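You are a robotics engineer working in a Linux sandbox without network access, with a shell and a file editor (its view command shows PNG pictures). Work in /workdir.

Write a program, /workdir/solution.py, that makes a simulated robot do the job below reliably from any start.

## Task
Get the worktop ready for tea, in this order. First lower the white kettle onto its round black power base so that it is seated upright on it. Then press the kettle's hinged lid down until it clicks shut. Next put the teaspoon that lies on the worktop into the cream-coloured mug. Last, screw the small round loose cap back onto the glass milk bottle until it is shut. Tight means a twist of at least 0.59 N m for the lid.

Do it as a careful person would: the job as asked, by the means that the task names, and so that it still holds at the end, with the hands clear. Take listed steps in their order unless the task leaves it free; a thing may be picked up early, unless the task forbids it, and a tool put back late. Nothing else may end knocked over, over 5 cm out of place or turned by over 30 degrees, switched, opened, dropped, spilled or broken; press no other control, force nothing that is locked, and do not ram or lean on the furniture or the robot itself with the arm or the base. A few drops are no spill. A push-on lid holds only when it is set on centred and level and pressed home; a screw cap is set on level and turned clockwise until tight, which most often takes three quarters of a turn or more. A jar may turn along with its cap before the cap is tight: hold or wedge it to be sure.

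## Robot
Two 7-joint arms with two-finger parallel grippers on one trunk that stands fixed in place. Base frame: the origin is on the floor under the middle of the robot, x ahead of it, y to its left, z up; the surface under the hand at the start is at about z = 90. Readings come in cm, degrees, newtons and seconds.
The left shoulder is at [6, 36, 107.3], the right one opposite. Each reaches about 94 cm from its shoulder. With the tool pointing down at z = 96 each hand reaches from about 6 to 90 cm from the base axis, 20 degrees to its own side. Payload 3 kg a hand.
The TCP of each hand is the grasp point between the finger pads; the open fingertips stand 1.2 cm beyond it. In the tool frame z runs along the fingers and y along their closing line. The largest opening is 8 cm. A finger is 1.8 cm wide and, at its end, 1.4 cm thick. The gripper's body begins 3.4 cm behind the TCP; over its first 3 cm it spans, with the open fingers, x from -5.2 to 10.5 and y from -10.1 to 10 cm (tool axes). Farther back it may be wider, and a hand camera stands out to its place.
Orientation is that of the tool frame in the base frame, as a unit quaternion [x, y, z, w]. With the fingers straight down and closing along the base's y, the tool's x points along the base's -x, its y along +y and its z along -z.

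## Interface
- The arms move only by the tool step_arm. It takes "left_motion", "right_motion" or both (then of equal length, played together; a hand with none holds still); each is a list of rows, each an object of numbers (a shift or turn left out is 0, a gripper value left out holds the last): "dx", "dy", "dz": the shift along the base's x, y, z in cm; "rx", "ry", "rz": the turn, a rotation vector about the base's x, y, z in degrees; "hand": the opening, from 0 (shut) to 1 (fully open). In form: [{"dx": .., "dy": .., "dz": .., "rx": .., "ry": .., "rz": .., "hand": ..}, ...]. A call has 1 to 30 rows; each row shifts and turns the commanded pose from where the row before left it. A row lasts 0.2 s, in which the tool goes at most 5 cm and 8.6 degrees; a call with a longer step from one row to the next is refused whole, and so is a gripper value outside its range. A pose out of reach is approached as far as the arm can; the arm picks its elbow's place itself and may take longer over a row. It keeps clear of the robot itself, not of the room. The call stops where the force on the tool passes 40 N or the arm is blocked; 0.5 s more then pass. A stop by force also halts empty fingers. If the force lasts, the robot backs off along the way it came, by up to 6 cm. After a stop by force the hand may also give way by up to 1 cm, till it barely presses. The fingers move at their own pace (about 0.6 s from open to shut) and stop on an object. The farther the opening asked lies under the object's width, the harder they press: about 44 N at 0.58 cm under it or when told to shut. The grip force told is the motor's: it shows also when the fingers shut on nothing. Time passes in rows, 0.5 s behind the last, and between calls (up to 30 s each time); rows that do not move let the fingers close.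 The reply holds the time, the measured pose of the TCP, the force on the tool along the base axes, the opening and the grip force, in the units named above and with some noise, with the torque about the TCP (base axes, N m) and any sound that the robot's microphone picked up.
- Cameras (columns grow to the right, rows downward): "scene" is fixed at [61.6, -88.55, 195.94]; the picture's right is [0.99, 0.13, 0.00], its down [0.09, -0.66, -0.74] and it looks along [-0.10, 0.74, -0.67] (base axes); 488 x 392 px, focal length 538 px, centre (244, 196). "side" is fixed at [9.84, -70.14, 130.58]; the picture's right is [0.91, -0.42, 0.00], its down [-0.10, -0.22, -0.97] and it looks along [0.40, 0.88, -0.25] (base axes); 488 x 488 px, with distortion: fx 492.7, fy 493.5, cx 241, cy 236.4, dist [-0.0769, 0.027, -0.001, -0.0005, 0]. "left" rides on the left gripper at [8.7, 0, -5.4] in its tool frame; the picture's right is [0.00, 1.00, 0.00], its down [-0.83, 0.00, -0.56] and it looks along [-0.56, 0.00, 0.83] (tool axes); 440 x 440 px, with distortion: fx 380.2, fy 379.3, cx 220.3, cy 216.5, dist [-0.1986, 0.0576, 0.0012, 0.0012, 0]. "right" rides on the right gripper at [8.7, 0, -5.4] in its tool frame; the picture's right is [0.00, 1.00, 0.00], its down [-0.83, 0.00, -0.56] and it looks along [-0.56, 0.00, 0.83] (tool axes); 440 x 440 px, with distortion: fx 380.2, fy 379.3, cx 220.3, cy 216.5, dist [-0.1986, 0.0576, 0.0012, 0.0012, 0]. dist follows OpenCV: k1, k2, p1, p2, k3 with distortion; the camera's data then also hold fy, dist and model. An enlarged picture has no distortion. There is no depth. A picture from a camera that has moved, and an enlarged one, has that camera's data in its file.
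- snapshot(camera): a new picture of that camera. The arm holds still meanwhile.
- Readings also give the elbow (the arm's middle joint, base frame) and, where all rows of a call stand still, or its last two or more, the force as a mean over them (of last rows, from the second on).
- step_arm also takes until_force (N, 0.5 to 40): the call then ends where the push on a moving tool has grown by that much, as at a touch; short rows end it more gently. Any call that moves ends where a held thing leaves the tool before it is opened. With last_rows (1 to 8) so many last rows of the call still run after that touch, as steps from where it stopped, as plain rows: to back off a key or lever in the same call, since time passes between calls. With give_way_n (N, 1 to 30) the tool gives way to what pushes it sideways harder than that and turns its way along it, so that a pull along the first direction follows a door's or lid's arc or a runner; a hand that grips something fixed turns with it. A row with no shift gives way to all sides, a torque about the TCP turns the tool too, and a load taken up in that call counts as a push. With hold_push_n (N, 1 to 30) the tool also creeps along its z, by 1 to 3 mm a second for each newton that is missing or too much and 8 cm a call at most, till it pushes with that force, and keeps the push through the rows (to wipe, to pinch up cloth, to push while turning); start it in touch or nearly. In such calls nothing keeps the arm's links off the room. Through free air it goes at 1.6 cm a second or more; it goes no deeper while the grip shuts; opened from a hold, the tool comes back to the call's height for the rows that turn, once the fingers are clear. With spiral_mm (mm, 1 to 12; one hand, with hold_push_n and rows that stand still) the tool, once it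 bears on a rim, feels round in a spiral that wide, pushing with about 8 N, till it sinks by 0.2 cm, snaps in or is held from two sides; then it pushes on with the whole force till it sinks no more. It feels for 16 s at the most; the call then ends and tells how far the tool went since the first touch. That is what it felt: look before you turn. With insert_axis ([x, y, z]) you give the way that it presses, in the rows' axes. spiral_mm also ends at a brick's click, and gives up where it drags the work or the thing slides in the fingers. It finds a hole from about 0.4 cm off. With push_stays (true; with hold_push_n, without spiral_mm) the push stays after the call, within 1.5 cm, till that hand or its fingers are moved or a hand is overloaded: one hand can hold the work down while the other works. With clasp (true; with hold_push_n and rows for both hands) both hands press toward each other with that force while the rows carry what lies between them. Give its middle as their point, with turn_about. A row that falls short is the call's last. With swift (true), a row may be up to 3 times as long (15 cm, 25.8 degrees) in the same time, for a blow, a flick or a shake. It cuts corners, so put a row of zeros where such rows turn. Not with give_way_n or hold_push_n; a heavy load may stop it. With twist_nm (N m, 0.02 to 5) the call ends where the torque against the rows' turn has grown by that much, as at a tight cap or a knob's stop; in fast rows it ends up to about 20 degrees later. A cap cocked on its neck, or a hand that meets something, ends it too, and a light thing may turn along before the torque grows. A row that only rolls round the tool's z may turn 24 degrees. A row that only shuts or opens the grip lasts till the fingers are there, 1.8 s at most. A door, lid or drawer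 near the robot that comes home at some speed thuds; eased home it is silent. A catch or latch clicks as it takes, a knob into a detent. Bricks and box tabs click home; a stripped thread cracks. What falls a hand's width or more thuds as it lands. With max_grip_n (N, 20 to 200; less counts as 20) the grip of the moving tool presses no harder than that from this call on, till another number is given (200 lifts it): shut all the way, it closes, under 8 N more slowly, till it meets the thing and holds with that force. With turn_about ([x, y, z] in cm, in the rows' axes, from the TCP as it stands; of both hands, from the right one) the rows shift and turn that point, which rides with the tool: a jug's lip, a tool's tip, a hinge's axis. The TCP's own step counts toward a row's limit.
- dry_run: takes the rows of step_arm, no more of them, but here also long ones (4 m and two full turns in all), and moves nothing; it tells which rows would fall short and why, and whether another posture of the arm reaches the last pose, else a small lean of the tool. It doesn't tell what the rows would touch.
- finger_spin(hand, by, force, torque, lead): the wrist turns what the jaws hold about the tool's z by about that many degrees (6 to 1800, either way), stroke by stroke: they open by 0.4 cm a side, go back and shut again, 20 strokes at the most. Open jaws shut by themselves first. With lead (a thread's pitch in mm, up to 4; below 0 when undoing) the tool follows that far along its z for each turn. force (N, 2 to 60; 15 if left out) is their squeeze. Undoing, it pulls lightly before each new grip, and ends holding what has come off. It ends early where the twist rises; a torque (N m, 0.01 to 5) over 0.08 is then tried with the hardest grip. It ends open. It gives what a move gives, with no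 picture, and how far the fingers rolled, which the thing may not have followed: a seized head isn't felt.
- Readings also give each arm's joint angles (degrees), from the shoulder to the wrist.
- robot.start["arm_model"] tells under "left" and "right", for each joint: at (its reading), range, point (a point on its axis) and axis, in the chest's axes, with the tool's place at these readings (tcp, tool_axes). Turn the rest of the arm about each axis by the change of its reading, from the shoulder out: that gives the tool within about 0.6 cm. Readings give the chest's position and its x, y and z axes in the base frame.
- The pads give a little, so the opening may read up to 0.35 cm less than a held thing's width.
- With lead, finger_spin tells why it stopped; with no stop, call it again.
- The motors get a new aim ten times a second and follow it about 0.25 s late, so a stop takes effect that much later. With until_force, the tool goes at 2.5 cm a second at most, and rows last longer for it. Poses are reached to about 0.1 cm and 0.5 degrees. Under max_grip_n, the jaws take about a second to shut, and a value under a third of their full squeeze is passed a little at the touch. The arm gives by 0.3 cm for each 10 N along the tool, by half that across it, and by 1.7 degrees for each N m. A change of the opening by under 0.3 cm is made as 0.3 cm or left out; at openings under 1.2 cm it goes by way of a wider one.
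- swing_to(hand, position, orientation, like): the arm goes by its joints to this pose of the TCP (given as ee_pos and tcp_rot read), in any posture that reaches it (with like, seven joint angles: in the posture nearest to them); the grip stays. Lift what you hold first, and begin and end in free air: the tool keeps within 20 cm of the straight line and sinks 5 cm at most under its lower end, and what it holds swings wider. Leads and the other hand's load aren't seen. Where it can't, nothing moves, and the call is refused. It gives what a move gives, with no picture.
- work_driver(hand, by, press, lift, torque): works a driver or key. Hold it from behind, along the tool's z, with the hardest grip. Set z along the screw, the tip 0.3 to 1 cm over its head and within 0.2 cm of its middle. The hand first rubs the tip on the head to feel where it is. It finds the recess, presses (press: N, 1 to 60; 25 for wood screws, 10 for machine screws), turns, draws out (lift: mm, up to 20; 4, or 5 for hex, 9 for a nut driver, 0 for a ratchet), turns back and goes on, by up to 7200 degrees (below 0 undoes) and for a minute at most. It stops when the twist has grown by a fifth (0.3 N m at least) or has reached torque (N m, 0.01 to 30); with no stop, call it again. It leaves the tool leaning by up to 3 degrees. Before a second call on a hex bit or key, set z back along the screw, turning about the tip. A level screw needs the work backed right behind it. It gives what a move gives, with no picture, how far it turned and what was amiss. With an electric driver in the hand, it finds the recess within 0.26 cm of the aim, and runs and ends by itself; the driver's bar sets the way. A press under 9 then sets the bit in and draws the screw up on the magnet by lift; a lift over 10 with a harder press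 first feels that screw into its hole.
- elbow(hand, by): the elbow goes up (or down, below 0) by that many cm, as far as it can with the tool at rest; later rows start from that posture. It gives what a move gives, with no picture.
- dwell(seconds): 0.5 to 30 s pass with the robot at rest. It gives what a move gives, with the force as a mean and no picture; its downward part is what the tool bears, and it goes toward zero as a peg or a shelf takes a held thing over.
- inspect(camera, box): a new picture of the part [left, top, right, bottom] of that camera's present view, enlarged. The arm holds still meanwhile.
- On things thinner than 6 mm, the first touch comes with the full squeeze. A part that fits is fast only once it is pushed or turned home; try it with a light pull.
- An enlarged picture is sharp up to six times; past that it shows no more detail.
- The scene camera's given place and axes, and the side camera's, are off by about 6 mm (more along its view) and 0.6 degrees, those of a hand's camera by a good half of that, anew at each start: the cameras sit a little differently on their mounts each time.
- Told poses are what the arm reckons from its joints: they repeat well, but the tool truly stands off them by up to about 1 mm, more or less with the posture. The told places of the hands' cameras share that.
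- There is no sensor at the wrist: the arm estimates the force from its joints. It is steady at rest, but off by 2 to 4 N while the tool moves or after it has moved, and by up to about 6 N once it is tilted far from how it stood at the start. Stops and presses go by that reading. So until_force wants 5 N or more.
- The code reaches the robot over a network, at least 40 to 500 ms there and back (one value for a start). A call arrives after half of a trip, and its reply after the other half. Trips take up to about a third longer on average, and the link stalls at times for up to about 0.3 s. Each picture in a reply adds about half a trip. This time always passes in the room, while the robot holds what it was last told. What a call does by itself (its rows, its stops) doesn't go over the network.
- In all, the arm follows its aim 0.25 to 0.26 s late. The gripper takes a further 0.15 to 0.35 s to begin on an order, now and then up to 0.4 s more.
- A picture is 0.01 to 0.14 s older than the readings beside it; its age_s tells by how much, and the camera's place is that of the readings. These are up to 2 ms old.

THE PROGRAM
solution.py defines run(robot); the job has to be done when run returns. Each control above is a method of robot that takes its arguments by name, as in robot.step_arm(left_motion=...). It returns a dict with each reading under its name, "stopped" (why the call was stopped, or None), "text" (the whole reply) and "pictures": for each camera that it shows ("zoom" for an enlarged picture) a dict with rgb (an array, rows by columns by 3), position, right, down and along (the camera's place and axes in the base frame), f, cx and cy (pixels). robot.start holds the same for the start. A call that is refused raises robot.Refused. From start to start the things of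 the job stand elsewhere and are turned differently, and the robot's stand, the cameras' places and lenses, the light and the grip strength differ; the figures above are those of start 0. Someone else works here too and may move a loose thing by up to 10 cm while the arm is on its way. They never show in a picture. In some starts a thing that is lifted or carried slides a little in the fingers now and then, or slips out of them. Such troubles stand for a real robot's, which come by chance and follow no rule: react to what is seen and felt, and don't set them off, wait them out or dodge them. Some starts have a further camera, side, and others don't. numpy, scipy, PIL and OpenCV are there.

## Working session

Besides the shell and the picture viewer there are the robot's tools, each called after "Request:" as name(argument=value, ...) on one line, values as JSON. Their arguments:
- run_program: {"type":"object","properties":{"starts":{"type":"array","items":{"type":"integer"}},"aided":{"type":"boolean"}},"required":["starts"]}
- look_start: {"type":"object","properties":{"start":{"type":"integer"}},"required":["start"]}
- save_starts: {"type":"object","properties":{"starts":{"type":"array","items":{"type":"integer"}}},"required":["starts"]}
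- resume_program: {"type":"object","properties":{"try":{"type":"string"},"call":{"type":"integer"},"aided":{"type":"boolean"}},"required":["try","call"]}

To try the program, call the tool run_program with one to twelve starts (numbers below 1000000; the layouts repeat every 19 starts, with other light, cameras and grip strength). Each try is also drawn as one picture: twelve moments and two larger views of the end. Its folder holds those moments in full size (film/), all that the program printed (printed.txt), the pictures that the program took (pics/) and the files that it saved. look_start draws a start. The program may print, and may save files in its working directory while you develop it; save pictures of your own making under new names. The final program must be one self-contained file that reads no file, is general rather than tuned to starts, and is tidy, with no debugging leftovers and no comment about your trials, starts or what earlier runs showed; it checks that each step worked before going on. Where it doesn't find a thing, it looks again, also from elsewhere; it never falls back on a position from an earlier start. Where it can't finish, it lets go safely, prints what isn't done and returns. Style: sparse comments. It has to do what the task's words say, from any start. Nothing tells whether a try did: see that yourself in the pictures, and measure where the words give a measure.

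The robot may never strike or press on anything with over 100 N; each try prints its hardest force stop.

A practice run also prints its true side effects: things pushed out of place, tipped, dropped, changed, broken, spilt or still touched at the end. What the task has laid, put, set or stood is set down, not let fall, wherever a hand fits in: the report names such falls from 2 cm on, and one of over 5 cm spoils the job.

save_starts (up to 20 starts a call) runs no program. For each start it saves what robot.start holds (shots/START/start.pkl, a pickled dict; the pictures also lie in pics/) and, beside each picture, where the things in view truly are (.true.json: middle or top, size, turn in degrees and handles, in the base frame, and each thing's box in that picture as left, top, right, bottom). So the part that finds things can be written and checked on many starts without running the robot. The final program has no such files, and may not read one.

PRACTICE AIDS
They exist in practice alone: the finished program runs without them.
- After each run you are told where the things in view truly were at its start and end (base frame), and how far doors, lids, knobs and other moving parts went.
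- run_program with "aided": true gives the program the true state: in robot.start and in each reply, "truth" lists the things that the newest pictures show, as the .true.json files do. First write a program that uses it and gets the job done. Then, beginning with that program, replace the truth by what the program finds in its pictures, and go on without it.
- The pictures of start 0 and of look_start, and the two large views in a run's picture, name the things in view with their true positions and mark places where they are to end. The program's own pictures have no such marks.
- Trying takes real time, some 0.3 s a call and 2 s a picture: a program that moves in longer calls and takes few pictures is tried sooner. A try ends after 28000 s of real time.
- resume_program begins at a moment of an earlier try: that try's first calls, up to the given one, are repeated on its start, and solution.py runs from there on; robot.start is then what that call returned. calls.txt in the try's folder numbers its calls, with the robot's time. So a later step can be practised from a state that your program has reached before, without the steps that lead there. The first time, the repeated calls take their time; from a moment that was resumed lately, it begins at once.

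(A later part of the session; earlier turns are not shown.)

```bash
cd /workdir; cat src/i_job.py
```

```text
# ---------------------------------------------------------------- the job

SEAT, CAP_REST, CAP_HOLD, TIGHT = 1.7, 18.4, 1.35, 0.59
SPOON_OPENING, SPOON_WIDTHS = 3.0, (0.08, 1.4)
CAP_OPENING, CAP_WIDTHS = 5.6, (3.9, 4.6)
MUG_ROOM = Solid(cylinders=[*KINDS["mug"].solid.cylinders, (0, 0, 4.8, 0, 6)], balls=KINDS["mug"].solid.balls)
CAPPING_ROOM = Solid(cylinders=[*KINDS["bottle"].solid.cylinders,
                                (0, 0, 5, 18.8, 23), (0, 0, 12, 22.5, 34), (0, 0, 8, 34, 60)])
Capping = namedtuple("Capping", "holder grasp plan move score")


def spoon_grips(along, lean, skew=0, roll=180):
    """Tool poses in the spoon's frame, with the fingertips just over the worktop."""
    height = 0.1 + 1.2 * np.cos(np.radians(lean)) + 0.9 * np.abs(np.sin(np.radians(lean)))
    return tool_pose(xyz(along, 0, height), skew, lean, roll)


class Tea(Porter):
    """The steps of the job; each may be begun anew after trouble."""
    cord_is_taut = False

    # ------------------------------------------------------------ kettle

    def entries(self, n):
        """Offsets from the base's middle at which the kettle can come down clear of a cord that crosses it."""
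        if "cord" not in self.at:
            return np.zeros((n, 3))
        offsets = draw(2.5, 12, (3000, 1)) * heading(draw(0, 360, 3000))
        cord = level(self.kinds["cord"].solid.balls)
        return np.resize(offsets[spacing(offsets, cord).min(1) > 9.3], (n, 3))

    def seatings(self, hand, stands, n=3000):
        """Ways of carrying the kettle onto its base; stands(yaws) gives where it starts for each final yaw."""
        seat, grasp = place(self.at["base"]) + SEAT * UP, by_handle(1500)
        ends = upright(seat, yaw_of(self.room) + 180 + draw(-110, 110, 1500))[:, None]
        tools = (ends @ grasp.poses[:, None])[:, 0]
        plans = self.space(hand, "kettle", opening=grasp.opening).sift(
            chain(backed(tools, 8), (tools, 2)), Task(self.kinds["kettle"].solid, ends))
        if not plans:
            raise Trouble("the kettle's base is out of reach")
        index = RNG.choice([plan.index for plan in plans], n)
        yaws = yaw_of(ends[index, 0])
        starts = stands(yaws)
        swing, entries = either_way(yaws - yaw_of(starts)), self.entries(n)
        track, merit = self.tracks("kettle", starts, seat, swing, entries), -0.004 * np.abs(swing) - norm(entries)
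        return self.carries(hand, "kettle", grasp._replace(poses=grasp.poses[index]), track, merit)

    def turnings(self, hand, n=1500):
        """Ways of turning the kettle on the worktop so that it can then be carried by its handle."""
        kettle = self.at["kettle"]

        def free(poses):
            return (self.room_around("kettle", poses) > 2.5) & (self.inset(poses) > 9)

        def stands(yaws):
            shifts = level(RNG.normal(0, 7, (4, len(yaws), 3)))
            poses = upright(place(kettle) + shifts, yaws + RNG.normal(0, 50, len(yaws)))
            return poses[np.argmax([free(row) for row in poses], 0), np.arange(len(yaws))]

        onward = list(itertools.islice((plan for plan in self.seatings(hand, stands) if free(plan.track[0])), 30))
        if not onward:
            return []
        goals = np.resize([plan.track[0] for plan in onward], (n, 4, 4))
        swing = either_way(yaw_of(goals) - yaw_of(kettle))
        track = self.tracks("kettle", kettle, place(goals), swing)
        merit = np.resize([plan.score for plan in onward], n) - 0.008 * np.abs(swing)
        return (self.carries(hand, "kettle", by_handle(n), track, merit)
                or self.carries(hand, "kettle", by_rim(n), track, merit))

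    def feel_for_seat(self, load, entry, seat):
        """Lowers the kettle onto its base; where it bears early, it makes sure that the rim beside is higher still."""
        rig, hand = self.rig, load.hand

        def probe(pose):
            rig.move(hand, np.array([lifted(load.pose(), 1.2), lifted(pose, 2.0)]) @ load.held, 0.5, ease=1)
            return self.set_down(hand, "kettle", pose @ load.held)

        height = self.set_down(hand, "kettle", entry @ load.held)
        if "cord" in self.at:
            sweep = np.array([entry, shifted(seat, 0.6 * unit(place(seat) - place(entry)))])
            rig.move(hand, lifted(sweep, height + 0.4) @ load.held, 0.3)
            load.take(lifted(seat, height + 0.4)[None])
            height = self.set_down(hand, "kettle", seat @ load.held)
        if 0.15 < height < ASKEW and not self.cord_is_taut:
            if probe(shifted(seat, 3 * unit(level(rig.arms[hand].shoulder - place(seat))))) < height + 0.18:
                raise Trouble("the base's recess is not to be felt")
            height = probe(seat)
        if not -0.8 < height < ASKEW + 0.6 * self.cord_is_taut:
            raise Trouble("the kettle does not meet its base")
        rig.move(hand, lifted(rig.pose(hand), -0.15))

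    def locate_base(self):
        """Finds the base anew. A cord over one side is noted, to be swept off; one right across it has no slack."""
        self.locate("base")
        cord = level(cord_over(self.sights["base"][-1], self.at["base"], self.room) - place(self.at["base"]))
        ends = max(itertools.combinations(cord, 2), key=lambda pair: norm(pair[0] - pair[1]), default=None)
        self.cord_is_taut = len(cord) > 20 and bool(norm(np.mean(ends, 0)) < 2.8)
        if len(cord) > 2 and not self.cord_is_taut:
            solid = Solid(balls=[(x, y, z, 0.6) for x, y, _ in cord for z in (3, 4.7)])
            self.kinds["cord"] = Kind(solid, outline=None, keys=(), marks=(), turns=False)
            self.note("cord", frame(place(self.at["base"])))

    def locate_kettle(self):
        if self.rig.clicks:
            self.kinds["kettle"] = kettle_kind(0)
        self.locate("kettle")

    def seat_kettle(self):
        self.at.pop("cord", None)
        self.survey()
        self.locate_kettle()
        if "base" not in self.stowed:
            self.locate_base()
        hand = self.hands_for(place(self.at["base"]))[0]
        plans = self.seatings(hand, lambda _: self.at["kettle"])
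        if not plans:
            self.carry(hand, "kettle", self.turnings(hand))
            self.locate_kettle()
            plans = self.seatings(hand, lambda _: self.at["kettle"])
        self.carry(hand, "kettle", plans, self.feel_for_seat)
        self.at.pop("cord", None)
        self.stowed |= {"kettle", "base"}
        self.locate_kettle()
        if norm(level(place(self.at["kettle"]) - place(self.at["base"]))) > (3 if self.cord_is_taut else 1.5):
            raise Trouble("the kettle is not seated on its base")

    # ------------------------------------------------------------ lid

    def finger_ways(self, hand, tips, spread, lid_angle, merit=0.0):
        """Paths that take the shut fingers' tips through rows of points in the kettle's frame; with their plans."""
        n = len(tips)
        axes = tool_pose((0, 0, 0), 180 + draw(-spread, spread, n), draw(15, 78, n), draw(0, 360, n))[:, None, :3, :3]
        paths = self.at["kettle"] @ backed(frame(tips, axes), 1.0)
        task = Task(kettle_kind(lid_angle).solid, self.at["kettle"])
        return paths, self.space(hand, "kettle", opening=0).sift(paths, task, merit, 1200, thrift=0.02)

    def lid_pushes(self, hand):
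        return self.finger_ways(hand, np.tile(polyline([(13, 0, 28.6), (4, 0, 28.6)], 3), (800, 1, 1)), 100, 55)

    def lid_presses(self, hand, n=1500):
        """Presses on the knob or, where that is out of reach, on the lid beside it."""
        spots = xyz(draw(-3, 2.5, n), RNG.choice([-3.6, 3.6], n), 20.4)
        spots[::3] = apply(lid_frame(0), KNOB)
        return self.finger_ways(hand, spots[:, None] + xyz(0, 0, [5, 2.5, 0]), 180, 0, spots[:, 2] - 0.3 * spots[:, 0])

    def shut_lid(self):
        rig, hand, shut = self.rig, self.hands_for(place(self.at["kettle"]))[0], kettle_kind(0)
        rig.grip(hand, 0)
        if self.kinds["kettle"] is KINDS["kettle"]:
            paths, plans = self.lid_pushes(hand)
            path = paths[self.reach(hand, plans).index]
            rig.glide(hand, path, 0.5, until_force=7)
            rig.move(hand, path[0])
            if marked([self.look_at("kettle", 24)], shut.marks, self.at["kettle"], self.room) < 0.5:
                raise Trouble("the kettle's lid is still up")
            self.kinds["kettle"] = shut
        paths, plans = self.lid_presses(hand)
        path = paths[self.reach(hand, plans).index]
        pressed = rig.glide(hand, lifted(path[-1], -1), 0.3, until_force=7 if rig.clicks else 20)
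        rig.move(hand, path[0])
        if not pressed:
            raise Trouble("the kettle's lid is not to be felt")

    # ------------------------------------------------------------ spoon

    def spoon_picks(self, hand, spoons, grips, merit=0.0):
        paths = chain(lifted(spoons @ grips, 11), (spoons @ grips, 3))
        task = Task(KINDS["spoon"].solid, spoons[..., None, :, :])
        return self.space(hand, "spoon", opening=SPOON_OPENING).sift(paths, task, merit)

    def spoon_drops(self, hand, held, posture=None, n=200):
        """Paths that stand the spoon in the mug, bowl first, and then leave it; with their plans."""
        azimuth = draw(0, 360, n)
        tips = frame(place(self.at["mug"]) + 1.2 * heading(azimuth) + 0.6 * UP,
                     turn(UP, azimuth) @ turn(LEFT, draw(70, 82, n)))
        tools = tips @ frame(-SPOON_TIP) @ held
        paths = chain(lifted(tools, 12), (tools, 4), (lifted(backed(tools, 4), 5), 2))
        space = self.space(hand, "spoon", "mug", opening=SPOON_OPENING, posture=posture)
        return paths, space.sift(paths, Task(MUG_ROOM, self.at["mug"]), thrift=0.015)

    def plan_spoon(self, n=600):
        """The hand, its grasp and its plans for picking the spoon up so that it can go into the mug."""
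        along, lean = draw(-5, -3, n), draw(0, 45, n)
        grasp = Grasp(spoon_grips(along, lean), SPOON_OPENING, SPOON_WIDTHS)
        merit, options = -0.03 * np.abs(lean - 25) - 0.4 * np.abs(along + 3.6), []
        self.park(*HANDS)
        for hand in HANDS:
            for pick in self.spoon_picks(hand, self.at["spoon"], grasp.poses, merit)[:40:4]:
                drops = self.spoon_drops(hand, grasp.poses[pick.index], pick.posture)[1]
                options += [(pick.score + drop.score, hand, pick) for drop in drops[:1]]
        options.sort(key=lambda option: -option[0])
        return options and (options[0][1], grasp, [pick for _, hand, pick in options if hand == options[0][1]])

    def spoon_shifts(self, n=2000):
        """The hand and its plans for laying a hemmed-in spoon where it can be gripped well."""
        spoon = self.at["spoon"]
        goals = upright(place(spoon) + level(RNG.normal(0, 12, (n, 3))), draw(0, 360, n))
        goals = goals[(self.room_around("spoon", goals) > 4) & (self.inset(goals) > 10)]
        for hand in self.hands_for(place(spoon)):
            plans = self.spoon_picks(hand, goals, spoon_grips(-3.6, 25))[:40]
            if plans:
                ends, skew = np.resize(goals[[plan.index for plan in plans]], (n, 4, 4)), draw(-35, 35, n)
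                grips = lifted(spoon_grips(draw(-2, 1.5, n), draw(-55, 55, n), skew, RNG.choice([0, 180], n)), 0.2)
                track = self.tracks("spoon", spoon, place(ends), wrap(yaw_of(ends) - yaw_of(spoon) - skew))
                plans = self.carries(hand, "spoon", Grasp(grips, 4.0, SPOON_WIDTHS), track, -0.03 * np.abs(skew))
            if plans:
                return hand, plans
        raise Trouble("there is no way to take the spoon")

    def see_spoon(self, hand, held):
        """The tool's pose in the frame of the spoon that it holds, or None if the spoon's bowl does not show."""
        rig = self.rig
        held, score = spoon_in_hand(rig.snapshot(hand), rig.pose(hand), held, rig.opening(hand) < 0.35)
        return held if score > 0.17 else None

    def aim_spoon(self, hand, grasp, held):
        """Brings the spoon over the mug; gives the path that takes it in, and how it sits in the fingers."""
        for _ in range(4):
            paths, plans = self.spoon_drops(hand, held)
            path = paths[self.bring(hand, "spoon", held, plans).index]
            self.check_hold(hand, "spoon", grasp)
            planned, held = apply(path[4] @ inv(held), SPOON_TIP), self.see_spoon(hand, held)
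            if held is None:
                break
            miss = planned - apply(path[4] @ inv(held), SPOON_TIP)
            if norm(miss) < 0.9:
                return shifted(path, miss), held
        raise Trouble("the spoon does not sit well in the fingers")

    def insert_spoon(self):
        rig = self.rig
        self.locate("spoon")
        choice = self.plan_spoon()
        if not choice:
            hand, plans = self.spoon_shifts()
            self.carry(hand, "spoon", plans)
            self.locate("spoon")
            choice = self.plan_spoon()
        if not choice:
            raise Trouble("there is no way to get the spoon into the mug")
        hand, grasp, picks = choice
        with self.holding(hand, "spoon", grasp, picks) as held:
            path, held = self.aim_spoon(hand, grasp, held)
            rig.move(hand, np.array([path[0], lifted(path[4], 1.5)]), 1.0, until_force=6)
            if self.see_spoon(hand, held) is not None:
                raise Trouble("the spoon's bowl still shows, so it is not in the mug")
            if self.set_down(hand, "spoon", path[4]) < -0.9:
                raise Trouble("the mug's bottom is not to be felt")
            rig.grip(hand, SPOON_OPENING)
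            rig.move(hand, path[5:], 1.0, ease=2)

    def put_spoon(self):
        self.at.pop("spoon", None)
        self.survey()
        self.locate("mug")
        if "spoon" in self.at:
            self.kinds["mug"] = KINDS["mug"]
            self.insert_spoon()
        self.kinds["mug"] = mug_kind(True)
        if not any(spoon_in_mug(self.look_at("mug", distance), self.at["mug"]) > 0.27 for distance in (24, 20, 28)):
            raise Trouble("the spoon is not in the mug")
        self.stowed.add("spoon")

    # ------------------------------------------------------------ bottle

    def body_grips(self, hand, stands, merit):
        """Tool poses at which a hand holds the bottle's body at each of the stands, with their plans."""
        n = len(stands)
        tools = backed(tool_pose(place(lifted(stands, draw(5, 7.5, n))), draw(0, 360, n), draw(82, 91, n), 180), 0.6)
        space, task = self.space(hand, "bottle", opening=8), Task(CAPPING_ROOM, stands[:, None])
        return tools, space.sift(chain(backed(tools, 9), (tools, 3)), task, merit, 1500)

    def cap_picks(self, hand, stand, **setting):
        grasp = Grasp(tool_pose(CAP_HOLD * UP, np.arange(0, 360, 10.0)), 6.5, CAP_WIDTHS)
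        tools = self.at["cap"] @ grasp.poses
        bottle = (stand, KINDS["bottle"].solid)
        space = self.space(hand, "cap", "bottle", opening=grasp.opening, extra=[bottle], **setting)
        return grasp, space.sift(chain(lifted(tools, 10), (tools, 3)), self.task("cap"), thrift=0.015)

    def twists(self, hand, stand, **setting):
        """Sweeps by which a hand can turn the cap clockwise after it has come down on the bottle, with their plans."""
        sweeps, rolls = (grid.ravel() for grid in np.meshgrid([310, 260, 160], np.arange(0, 360, 10.0)))
        heights = CAP_REST + CAP_HOLD + np.r_[5, 2.5, np.zeros(17)]
        turned = np.outer(sweeps, np.r_[0, 0, np.linspace(0, 1, 17)])
        paths = tool_pose(place(stand) + heights[:, None] * UP, rolls[:, None] - turned)
        space = self.space(hand, "bottle", "cap", opening=CAP_OPENING, **setting)
        return sweeps, space.sift(paths, merit=0.01 * sweeps, thrift=0.01)

    def bottle_moves(self, goal, leeway=0.0, n=500):
        """The hand and its plans for carrying the bottle to a point, or within some leeway of it."""
        misses = draw(0, leeway, n)
        goals = goal + misses[:, None] * heading(draw(0, 360, n))
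        for hand in self.hands_for((place(self.at["bottle"]) + goal) / 2):
            track = self.tracks("bottle", self.at["bottle"], goals, np.zeros(n))
            plans = self.carries(hand, "bottle", by_neck(n), track, -misses)
            if plans:
                break
        return hand, plans

    def cappings(self, n=1200):
        """Ways to cap the bottle: the hand that holds it, its grasp and plan, and how the bottle gets there."""
        bottle = self.at["bottle"]
        stands = upright(apply(self.room, xyz(draw(6 - DEPTH, -44, n), draw(-100, -20, n), 0)), yaw_of(bottle))
        stands = np.concatenate([stands[self.room_around("bottle", stands) > 3], np.tile(bottle, (80, 1, 1))])
        stands = stands[norm(place(stands) - place(self.at["cap"])) > 13]
        way, options = norm(place(stands) - place(bottle)), []
        for holder in HANDS:
            tools, plans = self.body_grips(holder, stands, 3.0 * (way < 0.1) - 0.03 * way)
            best = {plan.index: plan for plan in plans[::-1]}
            options += [(holder, plan, tools[plan.index]) for plan in best.values()]
        for holder, plan, tool in sorted(options, key=lambda option: -option[1].score)[:60]:
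            stand, capper = stands[plan.index], partner(holder)
            beside = self.rig.arms[holder].solve(tool[None], plan.posture[None])[0][0]
            twists = self.twists(capper, stand, beside=beside)[1]
            picks = twists and self.cap_picks(capper, stand, beside=beside, posture=twists[0].posture)[1]
            move = self.bottle_moves(place(stand)) if picks and way[plan.index] > 0.1 else None
            if picks and (not move or move[1]):
                score = plan.score + twists[0].score + picks[0].score + (move[1][0].score if move else 5)
                yield Capping(holder, Grasp(inv(stand) @ tool, 8, (6.5, 7.6)), plan, move, score)

    def screw(self, hand, sweep):
        """Turns the cap in strokes until the wrist feels it tight; tells the greatest twist that it took."""
        rig, twists = self.rig, []

        def strain(readings):
            return max(readings) - np.median(twists[:8]) if readings else 0.0

        for attempt in range(6):
            turned = strained = 0
            while turned < sweep and strained < 40 and strain(twists) < TIGHT + 0.25:
                easy = strain(twists[-3:]) < 0.3
                step = min(15 if easy else 5, sweep - turned)
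                rig.roll(hand, -step, 5 if easy else 2.5, **({"hold_push_n": 6} if easy else {}))
                turned, strained = turned + step, strained + step * (not easy)
                twists.append(rig.twist(hand))
            if attempt == 0 and turned < 160:
                rig.roll(hand, turned, 5)
                raise Trouble("the cap sits cocked on the neck")
            if strain(twists) > TIGHT + 0.15:
                break
            rig.grip(hand, CAP_OPENING)
            rig.roll(hand, turned, 8)
            rig.grip(hand, 0)
        return strain(twists)

    def cap_is_held(self, picture, cap):
        """Whether a picture shows the cap level at its pose in the fingers, or a little lower."""
        return max(likeness([picture], KINDS["cap"], lifted(cap, -sunk), []) for sunk in np.arange(0, 0.9, 0.1)) > SURE

    def screw_cap_on(self, hand):
        """Picks the cap up, sets it on the bottle and screws it down; tells the twist that it took."""
        rig, plans = self.rig, self.twists(hand, self.at["bottle"])[1]
        if not plans:
            raise Trouble("there is no way to turn the cap")
        grasp, plans = self.cap_picks(hand, self.at["bottle"], posture=plans[0].posture)
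        with self.holding(hand, "cap", grasp, plans) as held:
            held = inv(fit([rig.snapshot(hand)], KINDS["cap"], rig.pose(hand) @ inv(held), [])) @ rig.pose(hand)
            sweeps, plans = self.twists(hand, self.at["bottle"])
            sweep = sweeps[self.bring(hand, "cap", held, plans).index]
            picture, cap = rig.snapshot(hand), rig.pose(hand) @ inv(held)
            if not (self.has_hold(hand, grasp) and self.cap_is_held(picture, cap)):
                raise Trouble("the cap does not sit well in the fingers")
            tool = shifted(rig.pose(hand), place(self.confirm("bottle", picture)) + CAP_REST * UP - place(cap))
            rig.move(hand, np.array([lifted(tool, 4), lifted(tool, 2)]), 1.0, until_force=6)
            height = self.set_down(hand, "cap", tool)
            if not -0.6 < height < 1.0:
                raise Trouble("the cap does not meet the bottle's mouth")
            if height > 0.2:
                rig.grip(hand, 5.0)
                rig.move(hand, tool, 0.3, until_force=6)
                rig.grip(hand, 0)
            twist = self.screw(hand, sweep)
            rig.grip(hand, CAP_OPENING)
            self.rise(hand)
        return twist

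    def cap_bottle(self):
        rig = self.rig
        self.survey()
        self.locate("cap")
        self.locate("bottle")
        self.park(*HANDS)
        cappings = list(itertools.islice(self.cappings(), 8))
        if not cappings:
            raise Trouble("there is no place where the bottle can be capped")
        holder, grasp, plan, move, _ = max(cappings, key=lambda capping: capping.score)
        if move:
            self.carry(move[0], "bottle", move[1])
            self.park(partner(holder))
        rig.grip(holder, grasp.opening)
        self.reach(holder, [plan])
        with self.gripping(holder, "bottle", grasp):
            twist = self.screw_cap_on(partner(holder))
            self.kinds["bottle"] = bottle_kind(True)
            self.stowed.add("cap")
        if twist < TIGHT + 0.05:
            raise Trouble("the cap is not tight")

    def return_bottle(self):
        """Puts the bottle back where it was taken from, if it had to be moved."""
        if "bottle" in self.origins:
            self.survey()
            self.locate("bottle")
            home = place(self.origins["bottle"])
            if norm(place(self.at["bottle"]) - home) > 3:
                self.park(*HANDS)
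                hand, plans = self.bottle_moves(home, 2.5)
                self.carry(hand, "bottle", plans)
                self.locate("bottle")
            if norm(place(self.at["bottle"]) - home) > 3.5:
                raise Trouble("the bottle is not back in its place")

    def stand_clear(self):
        self.park(*HANDS)


def achieved(step, attempts=8):
    for _ in range(attempts):
        try:
            step()
            return True
        except Trouble as trouble:
            print(f"{step.__name__}: {trouble}")
    return False


def run(robot):
    tea = Tea(Rig(robot))
    job = {"seat the kettle on its base": tea.seat_kettle, "shut the kettle's lid": tea.shut_lid,
           "put the teaspoon into the mug": tea.put_spoon, "screw the cap onto the bottle": tea.cap_bottle}
    tidying = {"put the bottle back": tea.return_bottle, "take the hands clear": tea.stand_clear}
    undone = list(itertools.dropwhile(lambda words: achieved(job[words]), job))
    undone += [words for words, step in tidying.items() if not achieved(step)]
    undone += ["get the cord out from under the kettle"] * tea.cord_is_taut
    print("Not done: " + "; ".join(undone) if undone else "All done.")
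```

```bash
cd /workdir; cat src/g_kitchen.py src/h_carry.py
```

```text
# ---------------------------------------------------------------- going about in the kitchen

POST = (-13, 0, 7, 0, 165)
UNSEEN = Solid([[(-DEPTH - 6, 0), (-300, 0), (0, 33)]])
SURVEY = [(-56, -18, 0), (-18, -20, 0), (-58, -50, 0), (-36, -58, 0), (-58, -80, 0)]
LOOK_LEFT = (0, 0, 0, 0, 0, 0, 75)
SURE = 0.25


def varied(plans, count):
    """The best plans whose postures differ from each other."""
    chosen = []
    for plan in plans:
        if len(chosen) < count and all(norm(plan.posture - other.posture) > 30 for other in chosen):
            chosen.append(plan)
    return chosen


class Kitchen:
    """What is known of the room and its things, and how the arms move and look about in it."""

    def __init__(self, rig):
        self.rig, self.kinds = rig, dict(KINDS)
        self.at, self.sights, self.waited, self.stowed = {}, {}, {}, set()
        pictures = [rig.snapshot(hand) for hand in HANDS]
        with suppress(Trouble):
            rig.travel("left", [rig.joints("left"), rig.joints("left") + LOOK_LEFT])
        pictures.append(rig.snapshot("left"))
        self.room = settle(pictures, ROOM_EDGES, find_room(pictures), [], 2.4, 60)

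    def note(self, name, pose, pictures=()):
        """Notes where a thing is, and the close pictures that show it there."""
        self.at[name], self.sights[name] = pose, list(pictures)

    def placed(self, *without):
        return [(pose, self.kinds[name].solid) for name, pose in self.at.items() if name not in without]

    def fixed(self, *without):
        return [(self.room, FURNITURE)] + self.placed(*without)

    def inset(self, poses):
        """How far the poses are from the worktop's front edge."""
        return place(inv(self.room) @ poses)[..., 0] + DEPTH

    def task(self, name):
        return Task(self.kinds[name].solid, self.at[name])

    def space(self, hand, *without, opening=None, posture=None, beside=None, extra=()):
        """Room for a hand, some things left out; by default for the arms and fingers as they stand."""
        rig, other = self.rig, partner(hand)
        beside = rig.joints(other) if beside is None else beside
        centres, radii = rig.arms[other].balls(beside[None], np.vstack([HAND_BALLS, finger_balls(8)]))
        robot = Solid(cylinders=[POST], balls=np.c_[centres[0], radii + 0.5])
        return Space(rig.arms[hand], rig.joints(hand) if posture is None else posture,
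                     [*self.fixed(*without), (np.eye(4), robot), *extra], (self.room, WORKTOP),
                     rig.opening(hand) if opening is None else opening)

    def hands_for(self, point):
        return sorted(HANDS, key=lambda hand: norm(self.rig.arms[hand].shoulder - point))

    def reach(self, hand, plans, space=None):
        """Takes the arm to the posture of the first plan to which there is a way; gives that plan."""
        space = space or self.space(hand)
        for margin, plan in itertools.product((2.5, 1.5, 0.8), varied(plans, 5)):
            route = space.route(plan.posture, margin)
            if route:
                self.rig.travel(hand, route)
                self.waited[hand] = place(self.rig.pose(hand))[2]
                return plan
        raise Trouble(f"there is no free way for the {hand} arm")

    def park(self, *hands):
        for hand in hands:
            postures = REST + np.outer([40, 25, 10, 0], np.eye(7)[0]) * (1 if hand == "left" else -1)
            best = postures[np.argmax(np.minimum(self.space(hand).clearance(postures), 5))]
            if np.abs(self.rig.joints(hand) - best).max() > 8:
                self.reach(hand, [Plan(0, best, 0)])

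    def view(self, point, distance, extra=(), n=1000):
        """A picture of a point by the nearer hand, from a free place that is as high over it as may be."""
        hand = self.hands_for(point)[0]
        space = self.space(hand, extra=extra)
        pitch, stretch = draw(40, 85, n), draw(0.9, 1.5, n)
        axes = turn(UP, draw(0, 360, n)) @ turn(LEFT, 90 + pitch) @ turn(UP, draw(0, 360, n))
        eyes = backed(frame(point, axes), distance * stretch)
        sight = point + np.linspace(0.3, 1, 14)[:, None, None] * (place(eyes) - point)
        merit = (0.4 * np.minimum(distance_to(space.obstacles[:len(self.at) + 2], sight).min(0), 8)
                 + 0.06 * np.minimum(pitch, 72) - 4 * np.maximum(stretch, 1.1))
        tools = eyes @ inv(self.rig.mounts[hand])
        self.reach(hand, space.sift(tools[:, None], merit=merit, tries=n, need=2.5, thrift=0.02), space)
        return self.rig.snapshot(hand)

    def survey(self):
        """Looks over the whole worktop from high up, and again from elsewhere for what is missing."""
        pictures, missing = [], [name for name in KINDS if name not in self.stowed]
        if self.at:
            self.park(*HANDS)
        for spread in (0, 6, 10):
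            for point in apply(self.room, SURVEY + level(RNG.normal(0, spread, (len(SURVEY), 3)))):
                with suppress(Trouble):
                    pictures.append(self.view(point, 52, [(self.room, UNSEEN)]))
            if not pictures:
                raise Trouble("the worktop cannot be seen")
            self.room = settle(pictures, ROOM_EDGES, self.room, [], 1.6, 60)
            chart = Chart(pictures, self.room @ frame((-37, -58, 0)), (42, 62), 4)
            for name in list(missing):
                pose, score = find(chart, self.kinds[name], self.room, self.placed(*missing), self.at.get(name))
                if score > SURE:
                    self.note(name, pose)
                    missing.remove(name)
            if not missing:
                break
        self.park(*HANDS)

    def look_at(self, name, distance):
        if name not in self.at:
            raise Trouble(f"the {name} is not to be found")
        spot, height = place(self.at[name]), self.kinds[name].keys[0][:, 2].mean()
        self.park(self.hands_for(spot + 0.5 * height * UP)[1])
        return self.view(spot + 0.5 * height * UP, distance + 0.8 * height)

    def locate(self, name):
        """Finds a thing anew from close by."""
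        pictures = []
        for distance in (24, 32, 40):
            with suppress(Trouble):
                pictures.append(self.look_at(name, distance))
                chart = Chart(pictures, frame(place(self.at[name])), (20, 20), 5)
                pose, score = find(chart, self.kinds[name], self.room, self.placed(name), self.at[name])
                if score > SURE:
                    return self.note(name, pose, pictures)
        raise Trouble(f"the {name} is not to be found")

    def confirm(self, name, picture):
        """Checks in a new picture that a thing still stands in its place, and measures it once more."""
        kind, others = self.kinds[name], self.placed(name)
        for pictures in (self.sights[name] + [picture], [picture]):
            pose = fit(pictures, kind, self.at[name], others)
            if likeness([picture], kind, pose, others) > SURE:
                self.note(name, pose, pictures)
                return pose
        raise Trouble(f"the {name} is no longer where it was")


# ---------------------------------------------------------------- picking up and carrying

# Tool poses in the thing's frame, the opening to come with, the range of widths that mean a hold,
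# and whether the hand's camera has the thing in full view.
Grasp = namedtuple("Grasp", "poses opening widths watched", defaults=[False])
Carry = namedtuple("Carry", "grasp track posture score")
LIFTS, ASKEW = (1.3, 3.7, 7.8, 11.0), 0.9
WEIGHTS = {"kettle": 10.8, "bottle": 4.0}


def by_handle(n):
    """Over and under the straight top of the handle, short of the bend that would make the kettle nod."""
    skew = RNG.choice([-1, 1], n) * draw(52, 75, n)
    bar = frame(xyz(9.6 - 0.9 / np.sin(np.radians(np.abs(skew))), 0, 17.98), turn(LEFT, -1))
    poses = bar @ backed(tool_pose((0, 0, 0), 180 + skew, 90, RNG.choice([-90, 90], n)), 0.3)
    return Grasp(poses, 4.6, (1.9, 3.1), True)


def by_rim(n):
    side = RNG.choice([-1, 1], n)
    poses = tool_pose(xyz(0, 6.05 * side, 17.9), 0, draw(-5, 30, n), RNG.choice([0, 180], n))
    return Grasp(frame(place(poses), turn(AHEAD, 5 * side) @ poses[:, :3, :3]), 4.0, (0.1, 1.0))


def by_neck(n):
    return Grasp(tool_pose((0, 0, 16), draw(0, 360, n), draw(35, 75, n), RNG.choice([0, 180], n)), 7.0, (3.2, 4.9))


def either_way(swing):
    """Turns of nearly a half circle may go the other way round."""
    swing = wrap(swing)
    return swing - 360 * np.sign(swing) * (np.abs(swing) > draw(110, 250, len(swing)))


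def rebased(track, start):
    """The track, bent a little so that it begins at the pose start."""
    part = np.r_[1, np.linspace(1, 0, len(track) - 3), 0, 0]
    return upright(place(track) + np.outer(part, place(start) - place(track[0])),
                   yaw_of(track) + part * wrap(yaw_of(start) - yaw_of(track[0])))


class Load:
    """A standing thing that a hand has just gripped. If its kind is given, the hand's camera keeps watch on it."""

    def __init__(self, rig, hand, name, pose, kind=None):
        self.rig, self.hand, self.name, self.width = rig, hand, name, rig.opening(hand)
        self.imprint = kind and Imprint(rig.snapshot(hand), kind, pose)
        self.held = self.first = inv(pose) @ rig.pose(hand)

    def pose(self):
        return self.rig.pose(self.hand) @ inv(self.held)

    def upright_at(self, height):
        return upright(level(place(self.pose()), height), yaw_of(self.pose()))

    def is_fast(self):
        """Allows for what the thing has slipped in the fingers; tells whether that is little."""
        if self.imprint:
            pose, share = self.imprint.follow(self.rig.snapshot(self.hand), self.pose(), place(self.held))
            if share < 0.55:
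                return False
            if norm(place(pose) - place(self.pose())) > 0.4:
                self.held = inv(pose) @ self.rig.pose(self.hand)
        slid, swivelled = norm(place(self.held) - place(self.first)), norm(turn_between(self.first, self.held))
        return abs(self.rig.opening(self.hand) - self.width) < 0.14 and slid < 1.0 and swivelled < 8

    def take(self, poses):
        """Takes the thing through the poses and to the last one, even if it slips; tells whether it is still fast."""
        self.rig.move(self.hand, poses @ self.held, 1.5, 5.0, ease=2)
        fast = self.is_fast()
        if norm(place(self.pose()) - place(poses[-1])) > 0.4:
            self.rig.move(self.hand, poses[-1] @ self.held, 0.5, 2.0)
        return fast


class Porter(Kitchen):
    """Takes hold of things, and carries the upright ones low over the worktop."""

    def __init__(self, rig):
        super().__init__(rig)
        self.origins = {}

    def room_around(self, name, poses):
        """The gap that a thing at each of the poses would have to all else."""
        shell = self.kinds[name].solid.shell
        return (distance_to(self.fixed(name), apply(poses, shell[:, :3])) - shell[:, 3]).min(-1)

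    def tracks(self, name, start, goal, swing, entry=0.0):
        """Ways for a thing: up, over on a curve while it turns by swing, down at the entry's offset, to the goal."""
        n, part = len(swing), np.linspace(0, 1, 12)
        a, b, c = (np.broadcast_to(point, (n, 3))[:, None] for point in (place(start), goal + entry, goal))
        arch = 4 * part * (1 - part)
        bow = arch * (RNG.normal(0, 0.18, (n, 1)) + RNG.normal(0, 0.15, (n, 1)) * (1 - 2 * part))
        way = level(a + part[:, None] * (b - a) + bow[..., None] * np.cross(UP, b - a), TOP)
        lead = RNG.normal(0, 15 + 0.15 * np.abs(swing)) * self.kinds[name].turns
        yaws = yaw_of(start)[..., None] + swing[:, None] * part + lead[:, None] * arch
        shell = self.kinds[name].solid.shell
        foot = shell[shell[:, 2] < 3]
        points, lifts = apply(upright(way, yaws), foot[:, :3]), np.full(yaws.shape, LIFTS[0])
        for tried, higher in zip([0, *LIFTS[1:]], LIFTS[1:]):
            gaps = distance_to(self.placed(name), points + tried * UP) - foot[:, 3]
            lifts[ndimage.binary_dilation(gaps.min(-1) < 0.9, [[1, 1, 1]])] = higher
        way[..., 2] += np.maximum(lifts, RNG.choice(LIFTS, (n, 1), p=[0.55, 0.15, 0.15, 0.15]))
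        return upright(np.concatenate([a, way, b, c], 1), np.pad(yaws, ((0, 0), (1, 2)), "edge"))

    def carries(self, hand, name, grasp, track, merit=0.0):
        """Ranks the ways of carrying a thing, one for each pair of a grasp pose and a track."""
        held = track @ grasp.poses[:, None]
        paths = np.concatenate([chain(backed(held[:, 0], 9), (held[:, 0], 3))[:, :-1], held,
                                blend(held[:, -1], backed(held[:, -1], 8), 3)], 1)
        poses, solid = np.pad(track, ((0, 0), (3, 3), (0, 0), (0, 0)), "edge"), self.kinds[name].solid
        space = self.space(hand, name, opening=grasp.opening)
        index = space.passable(paths, Task(solid, poses))[:1500]
        gap = self.room_around(name, track[index, 1:-2])
        inset = self.inset(track[index])
        fine = ((gap.min(1) > np.minimum(0.8, gap[:, [0, -1]].min(1).clip(0.1) - 0.3))
                & (inset.min(1) > np.minimum(5, inset[:, [0, -1]].min(1) - 0.5)))
        index, gap = index[fine], gap[fine]
        merit = (np.broadcast_to(merit, len(track))[index] + 0.3 * np.minimum(gap, 3).mean(1)
                 + np.minimum(gap.min(1), 1.5) - 2.0 * (place(track)[index, 1:-2, 2].mean(1) - TOP))
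        return [Carry(grasp._replace(poses=grasp.poses[index[k]]), track[index[k]], posture, score)
                for k, posture, score in space.sift(paths[index], Task(solid, poses[index]), merit, tries=1500)]

    def has_hold(self, hand, grasp):
        return grasp.widths[0] <= self.rig.opening(hand) <= grasp.widths[1]

    def check_hold(self, hand, name, grasp):
        if not self.has_hold(hand, grasp):
            raise Trouble(f"the {hand} hand does not hold the {name}")

    def set_down(self, hand, name, tool):
        """Lowers the hand at the tool pose until it bears; tells how far above that pose this was."""
        self.rig.glide(hand, lifted(tool, -1.0), 0.2, until_force=max(5.0, WEIGHTS.get(name, 0) + 2.5))
        return place(self.rig.pose(hand))[2] - place(tool)[2]

    def touch_down(self, hand, name, tool):
        """Leaves the open fingers' tips just over what a flat thing lies on."""
        self.set_down(hand, name, tool)
        self.rig.move(hand, lifted(self.rig.pose(hand), 0.12))

    def stand(self, load, pose):
        """Sets a load down; one that hangs askew is left to right itself between loosened fingers."""
        rig, hand, tool = self.rig, load.hand, pose @ load.held
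        if self.set_down(hand, load.name, tool) > ASKEW:
            rig.grip(hand, rig.opening(hand) + 0.8)
            rig.glide(hand, tool, 0.2, until_force=12)
        else:
            rig.glide(hand, lifted(rig.pose(hand), np.clip(place(tool)[2] - place(rig.pose(hand))[2], -0.5, -0.1)), 0.1)

    @contextmanager
    def gripping(self, hand, name, grasp):
        """Closes in on a standing thing, looking as it goes, and grips it; in the end lets go and backs away."""
        rig, waiting, depth = self.rig, self.rig.pose(hand), None
        try:
            for distances in ([6, 4], [2, 0]):
                tool = self.confirm(name, rig.snapshot(hand)) @ grasp.poses
                rig.move(hand, np.array([backed(tool, distance) for distance in distances]), until_force=8)
            depth = 8
            if place(tool)[2] < TOP + 3:
                self.touch_down(hand, name, tool)
            rig.grip(hand, 0)
            self.check_hold(hand, name, grasp)
            yield
        finally:
            rig.grip(hand, grasp.opening)
            rig.glide(hand, backed(rig.pose(hand), depth) if depth else waiting, 1.5, ease=3)

    def carry(self, hand, name, plans, land=None):
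        """Carries a thing in short legs; if it slips or is held up, it is stood on the last free spot of its way."""
        if not plans:
            raise Trouble(f"there is no way to carry the {name}")
        self.rig.grip(hand, plans[0].grasp.opening)
        grasp, track, *_ = self.reach(hand, plans)
        with self.gripping(hand, name, grasp):
            track = rebased(track, self.at[name])
            self.origins.setdefault(name, track[0])
            load = Load(self.rig, hand, name, track[0], self.kinds[name] if grasp.watched else None)
            way, retreat = np.concatenate([track[1:2], resample(track[1:-2], 1.8, 8)]), [track[1], track[0]]
            try:
                for leg in np.split(way, range(1, len(way), 3)):
                    fast, end = load.take(leg), leg[-1]
                    retreat = [end, lifted(end, -LIFTS[0])] if place(end)[2] < TOP + 1.4 else [end, *retreat]
                    if not fast:
                        raise Trouble(f"the {name} slid in the fingers")
                if land:
                    land(load, *track[-2:])
                else:
                    self.stand(load, track[-1])
                self.note(name, load.upright_at(place(track[-1])[2]))
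            except Trouble:
                with suppress(Trouble):
                    for pose in retreat[:-1]:
                        self.check_hold(hand, name, grasp)
                        load.take(pose[None])
                self.note(name, load.upright_at(place(retreat[-1])[2]))
                if self.has_hold(hand, grasp):
                    self.stand(load, self.at[name])
                raise

    def rise(self, hand):
        """Takes the hand straight up to the height at which it last waited; tells whether it got there."""
        tool = self.rig.pose(hand)
        return not self.rig.glide(hand, lifted(tool, max(0.1, self.waited[hand] - place(tool)[2])), 1.0, until_force=8)

    def bring(self, hand, name, held, plans):
        """Takes a small thing to a plan's posture, not over the basin or off the worktop; gives that plan."""
        if not self.rise(hand):
            raise Trouble(f"the {name} does not come free")
        shell = self.kinds[name].solid.shell
        pits = [(self.room, BRINK)] + [(pose, OVER_BASIN) for other, pose in self.at.items() if other == "basin"]
        return self.reach(hand, plans, self.space(hand).laden(np.c_[apply(inv(held), shell[:, :3]), shell[:, 3]], pits))

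    @contextmanager
    def holding(self, hand, name, grasp, plans):
        """Grips a small flat thing and gives the tool's pose in its frame; after trouble it is laid down again."""
        rig = self.rig
        rig.grip(hand, grasp.opening)
        plan = self.reach(hand, plans)
        pose, held = self.confirm(name, rig.snapshot(hand)), grasp.poses[plan.index]
        tool = pose @ held
        try:
            rig.move(hand, np.array([lifted(tool, 7), lifted(tool, 0.8)]), until_force=8)
            self.touch_down(hand, name, tool)
            rig.grip(hand, 0)
            self.check_hold(hand, name, grasp)
            del self.at[name]
            yield inv(pose) @ rig.pose(hand)
        except Trouble:
            if self.has_hold(hand, grasp):
                with suppress(Trouble):
                    self.bring(hand, name, held, [plan])
                    self.note(name, pose)
                here = rig.pose(hand)
                rig.glide(hand, lifted(here, place(tool)[2] - 0.5 - place(here)[2]), 0.3, until_force=5)
            rig.grip(hand, grasp.opening)
            self.rise(hand)
            raise
```

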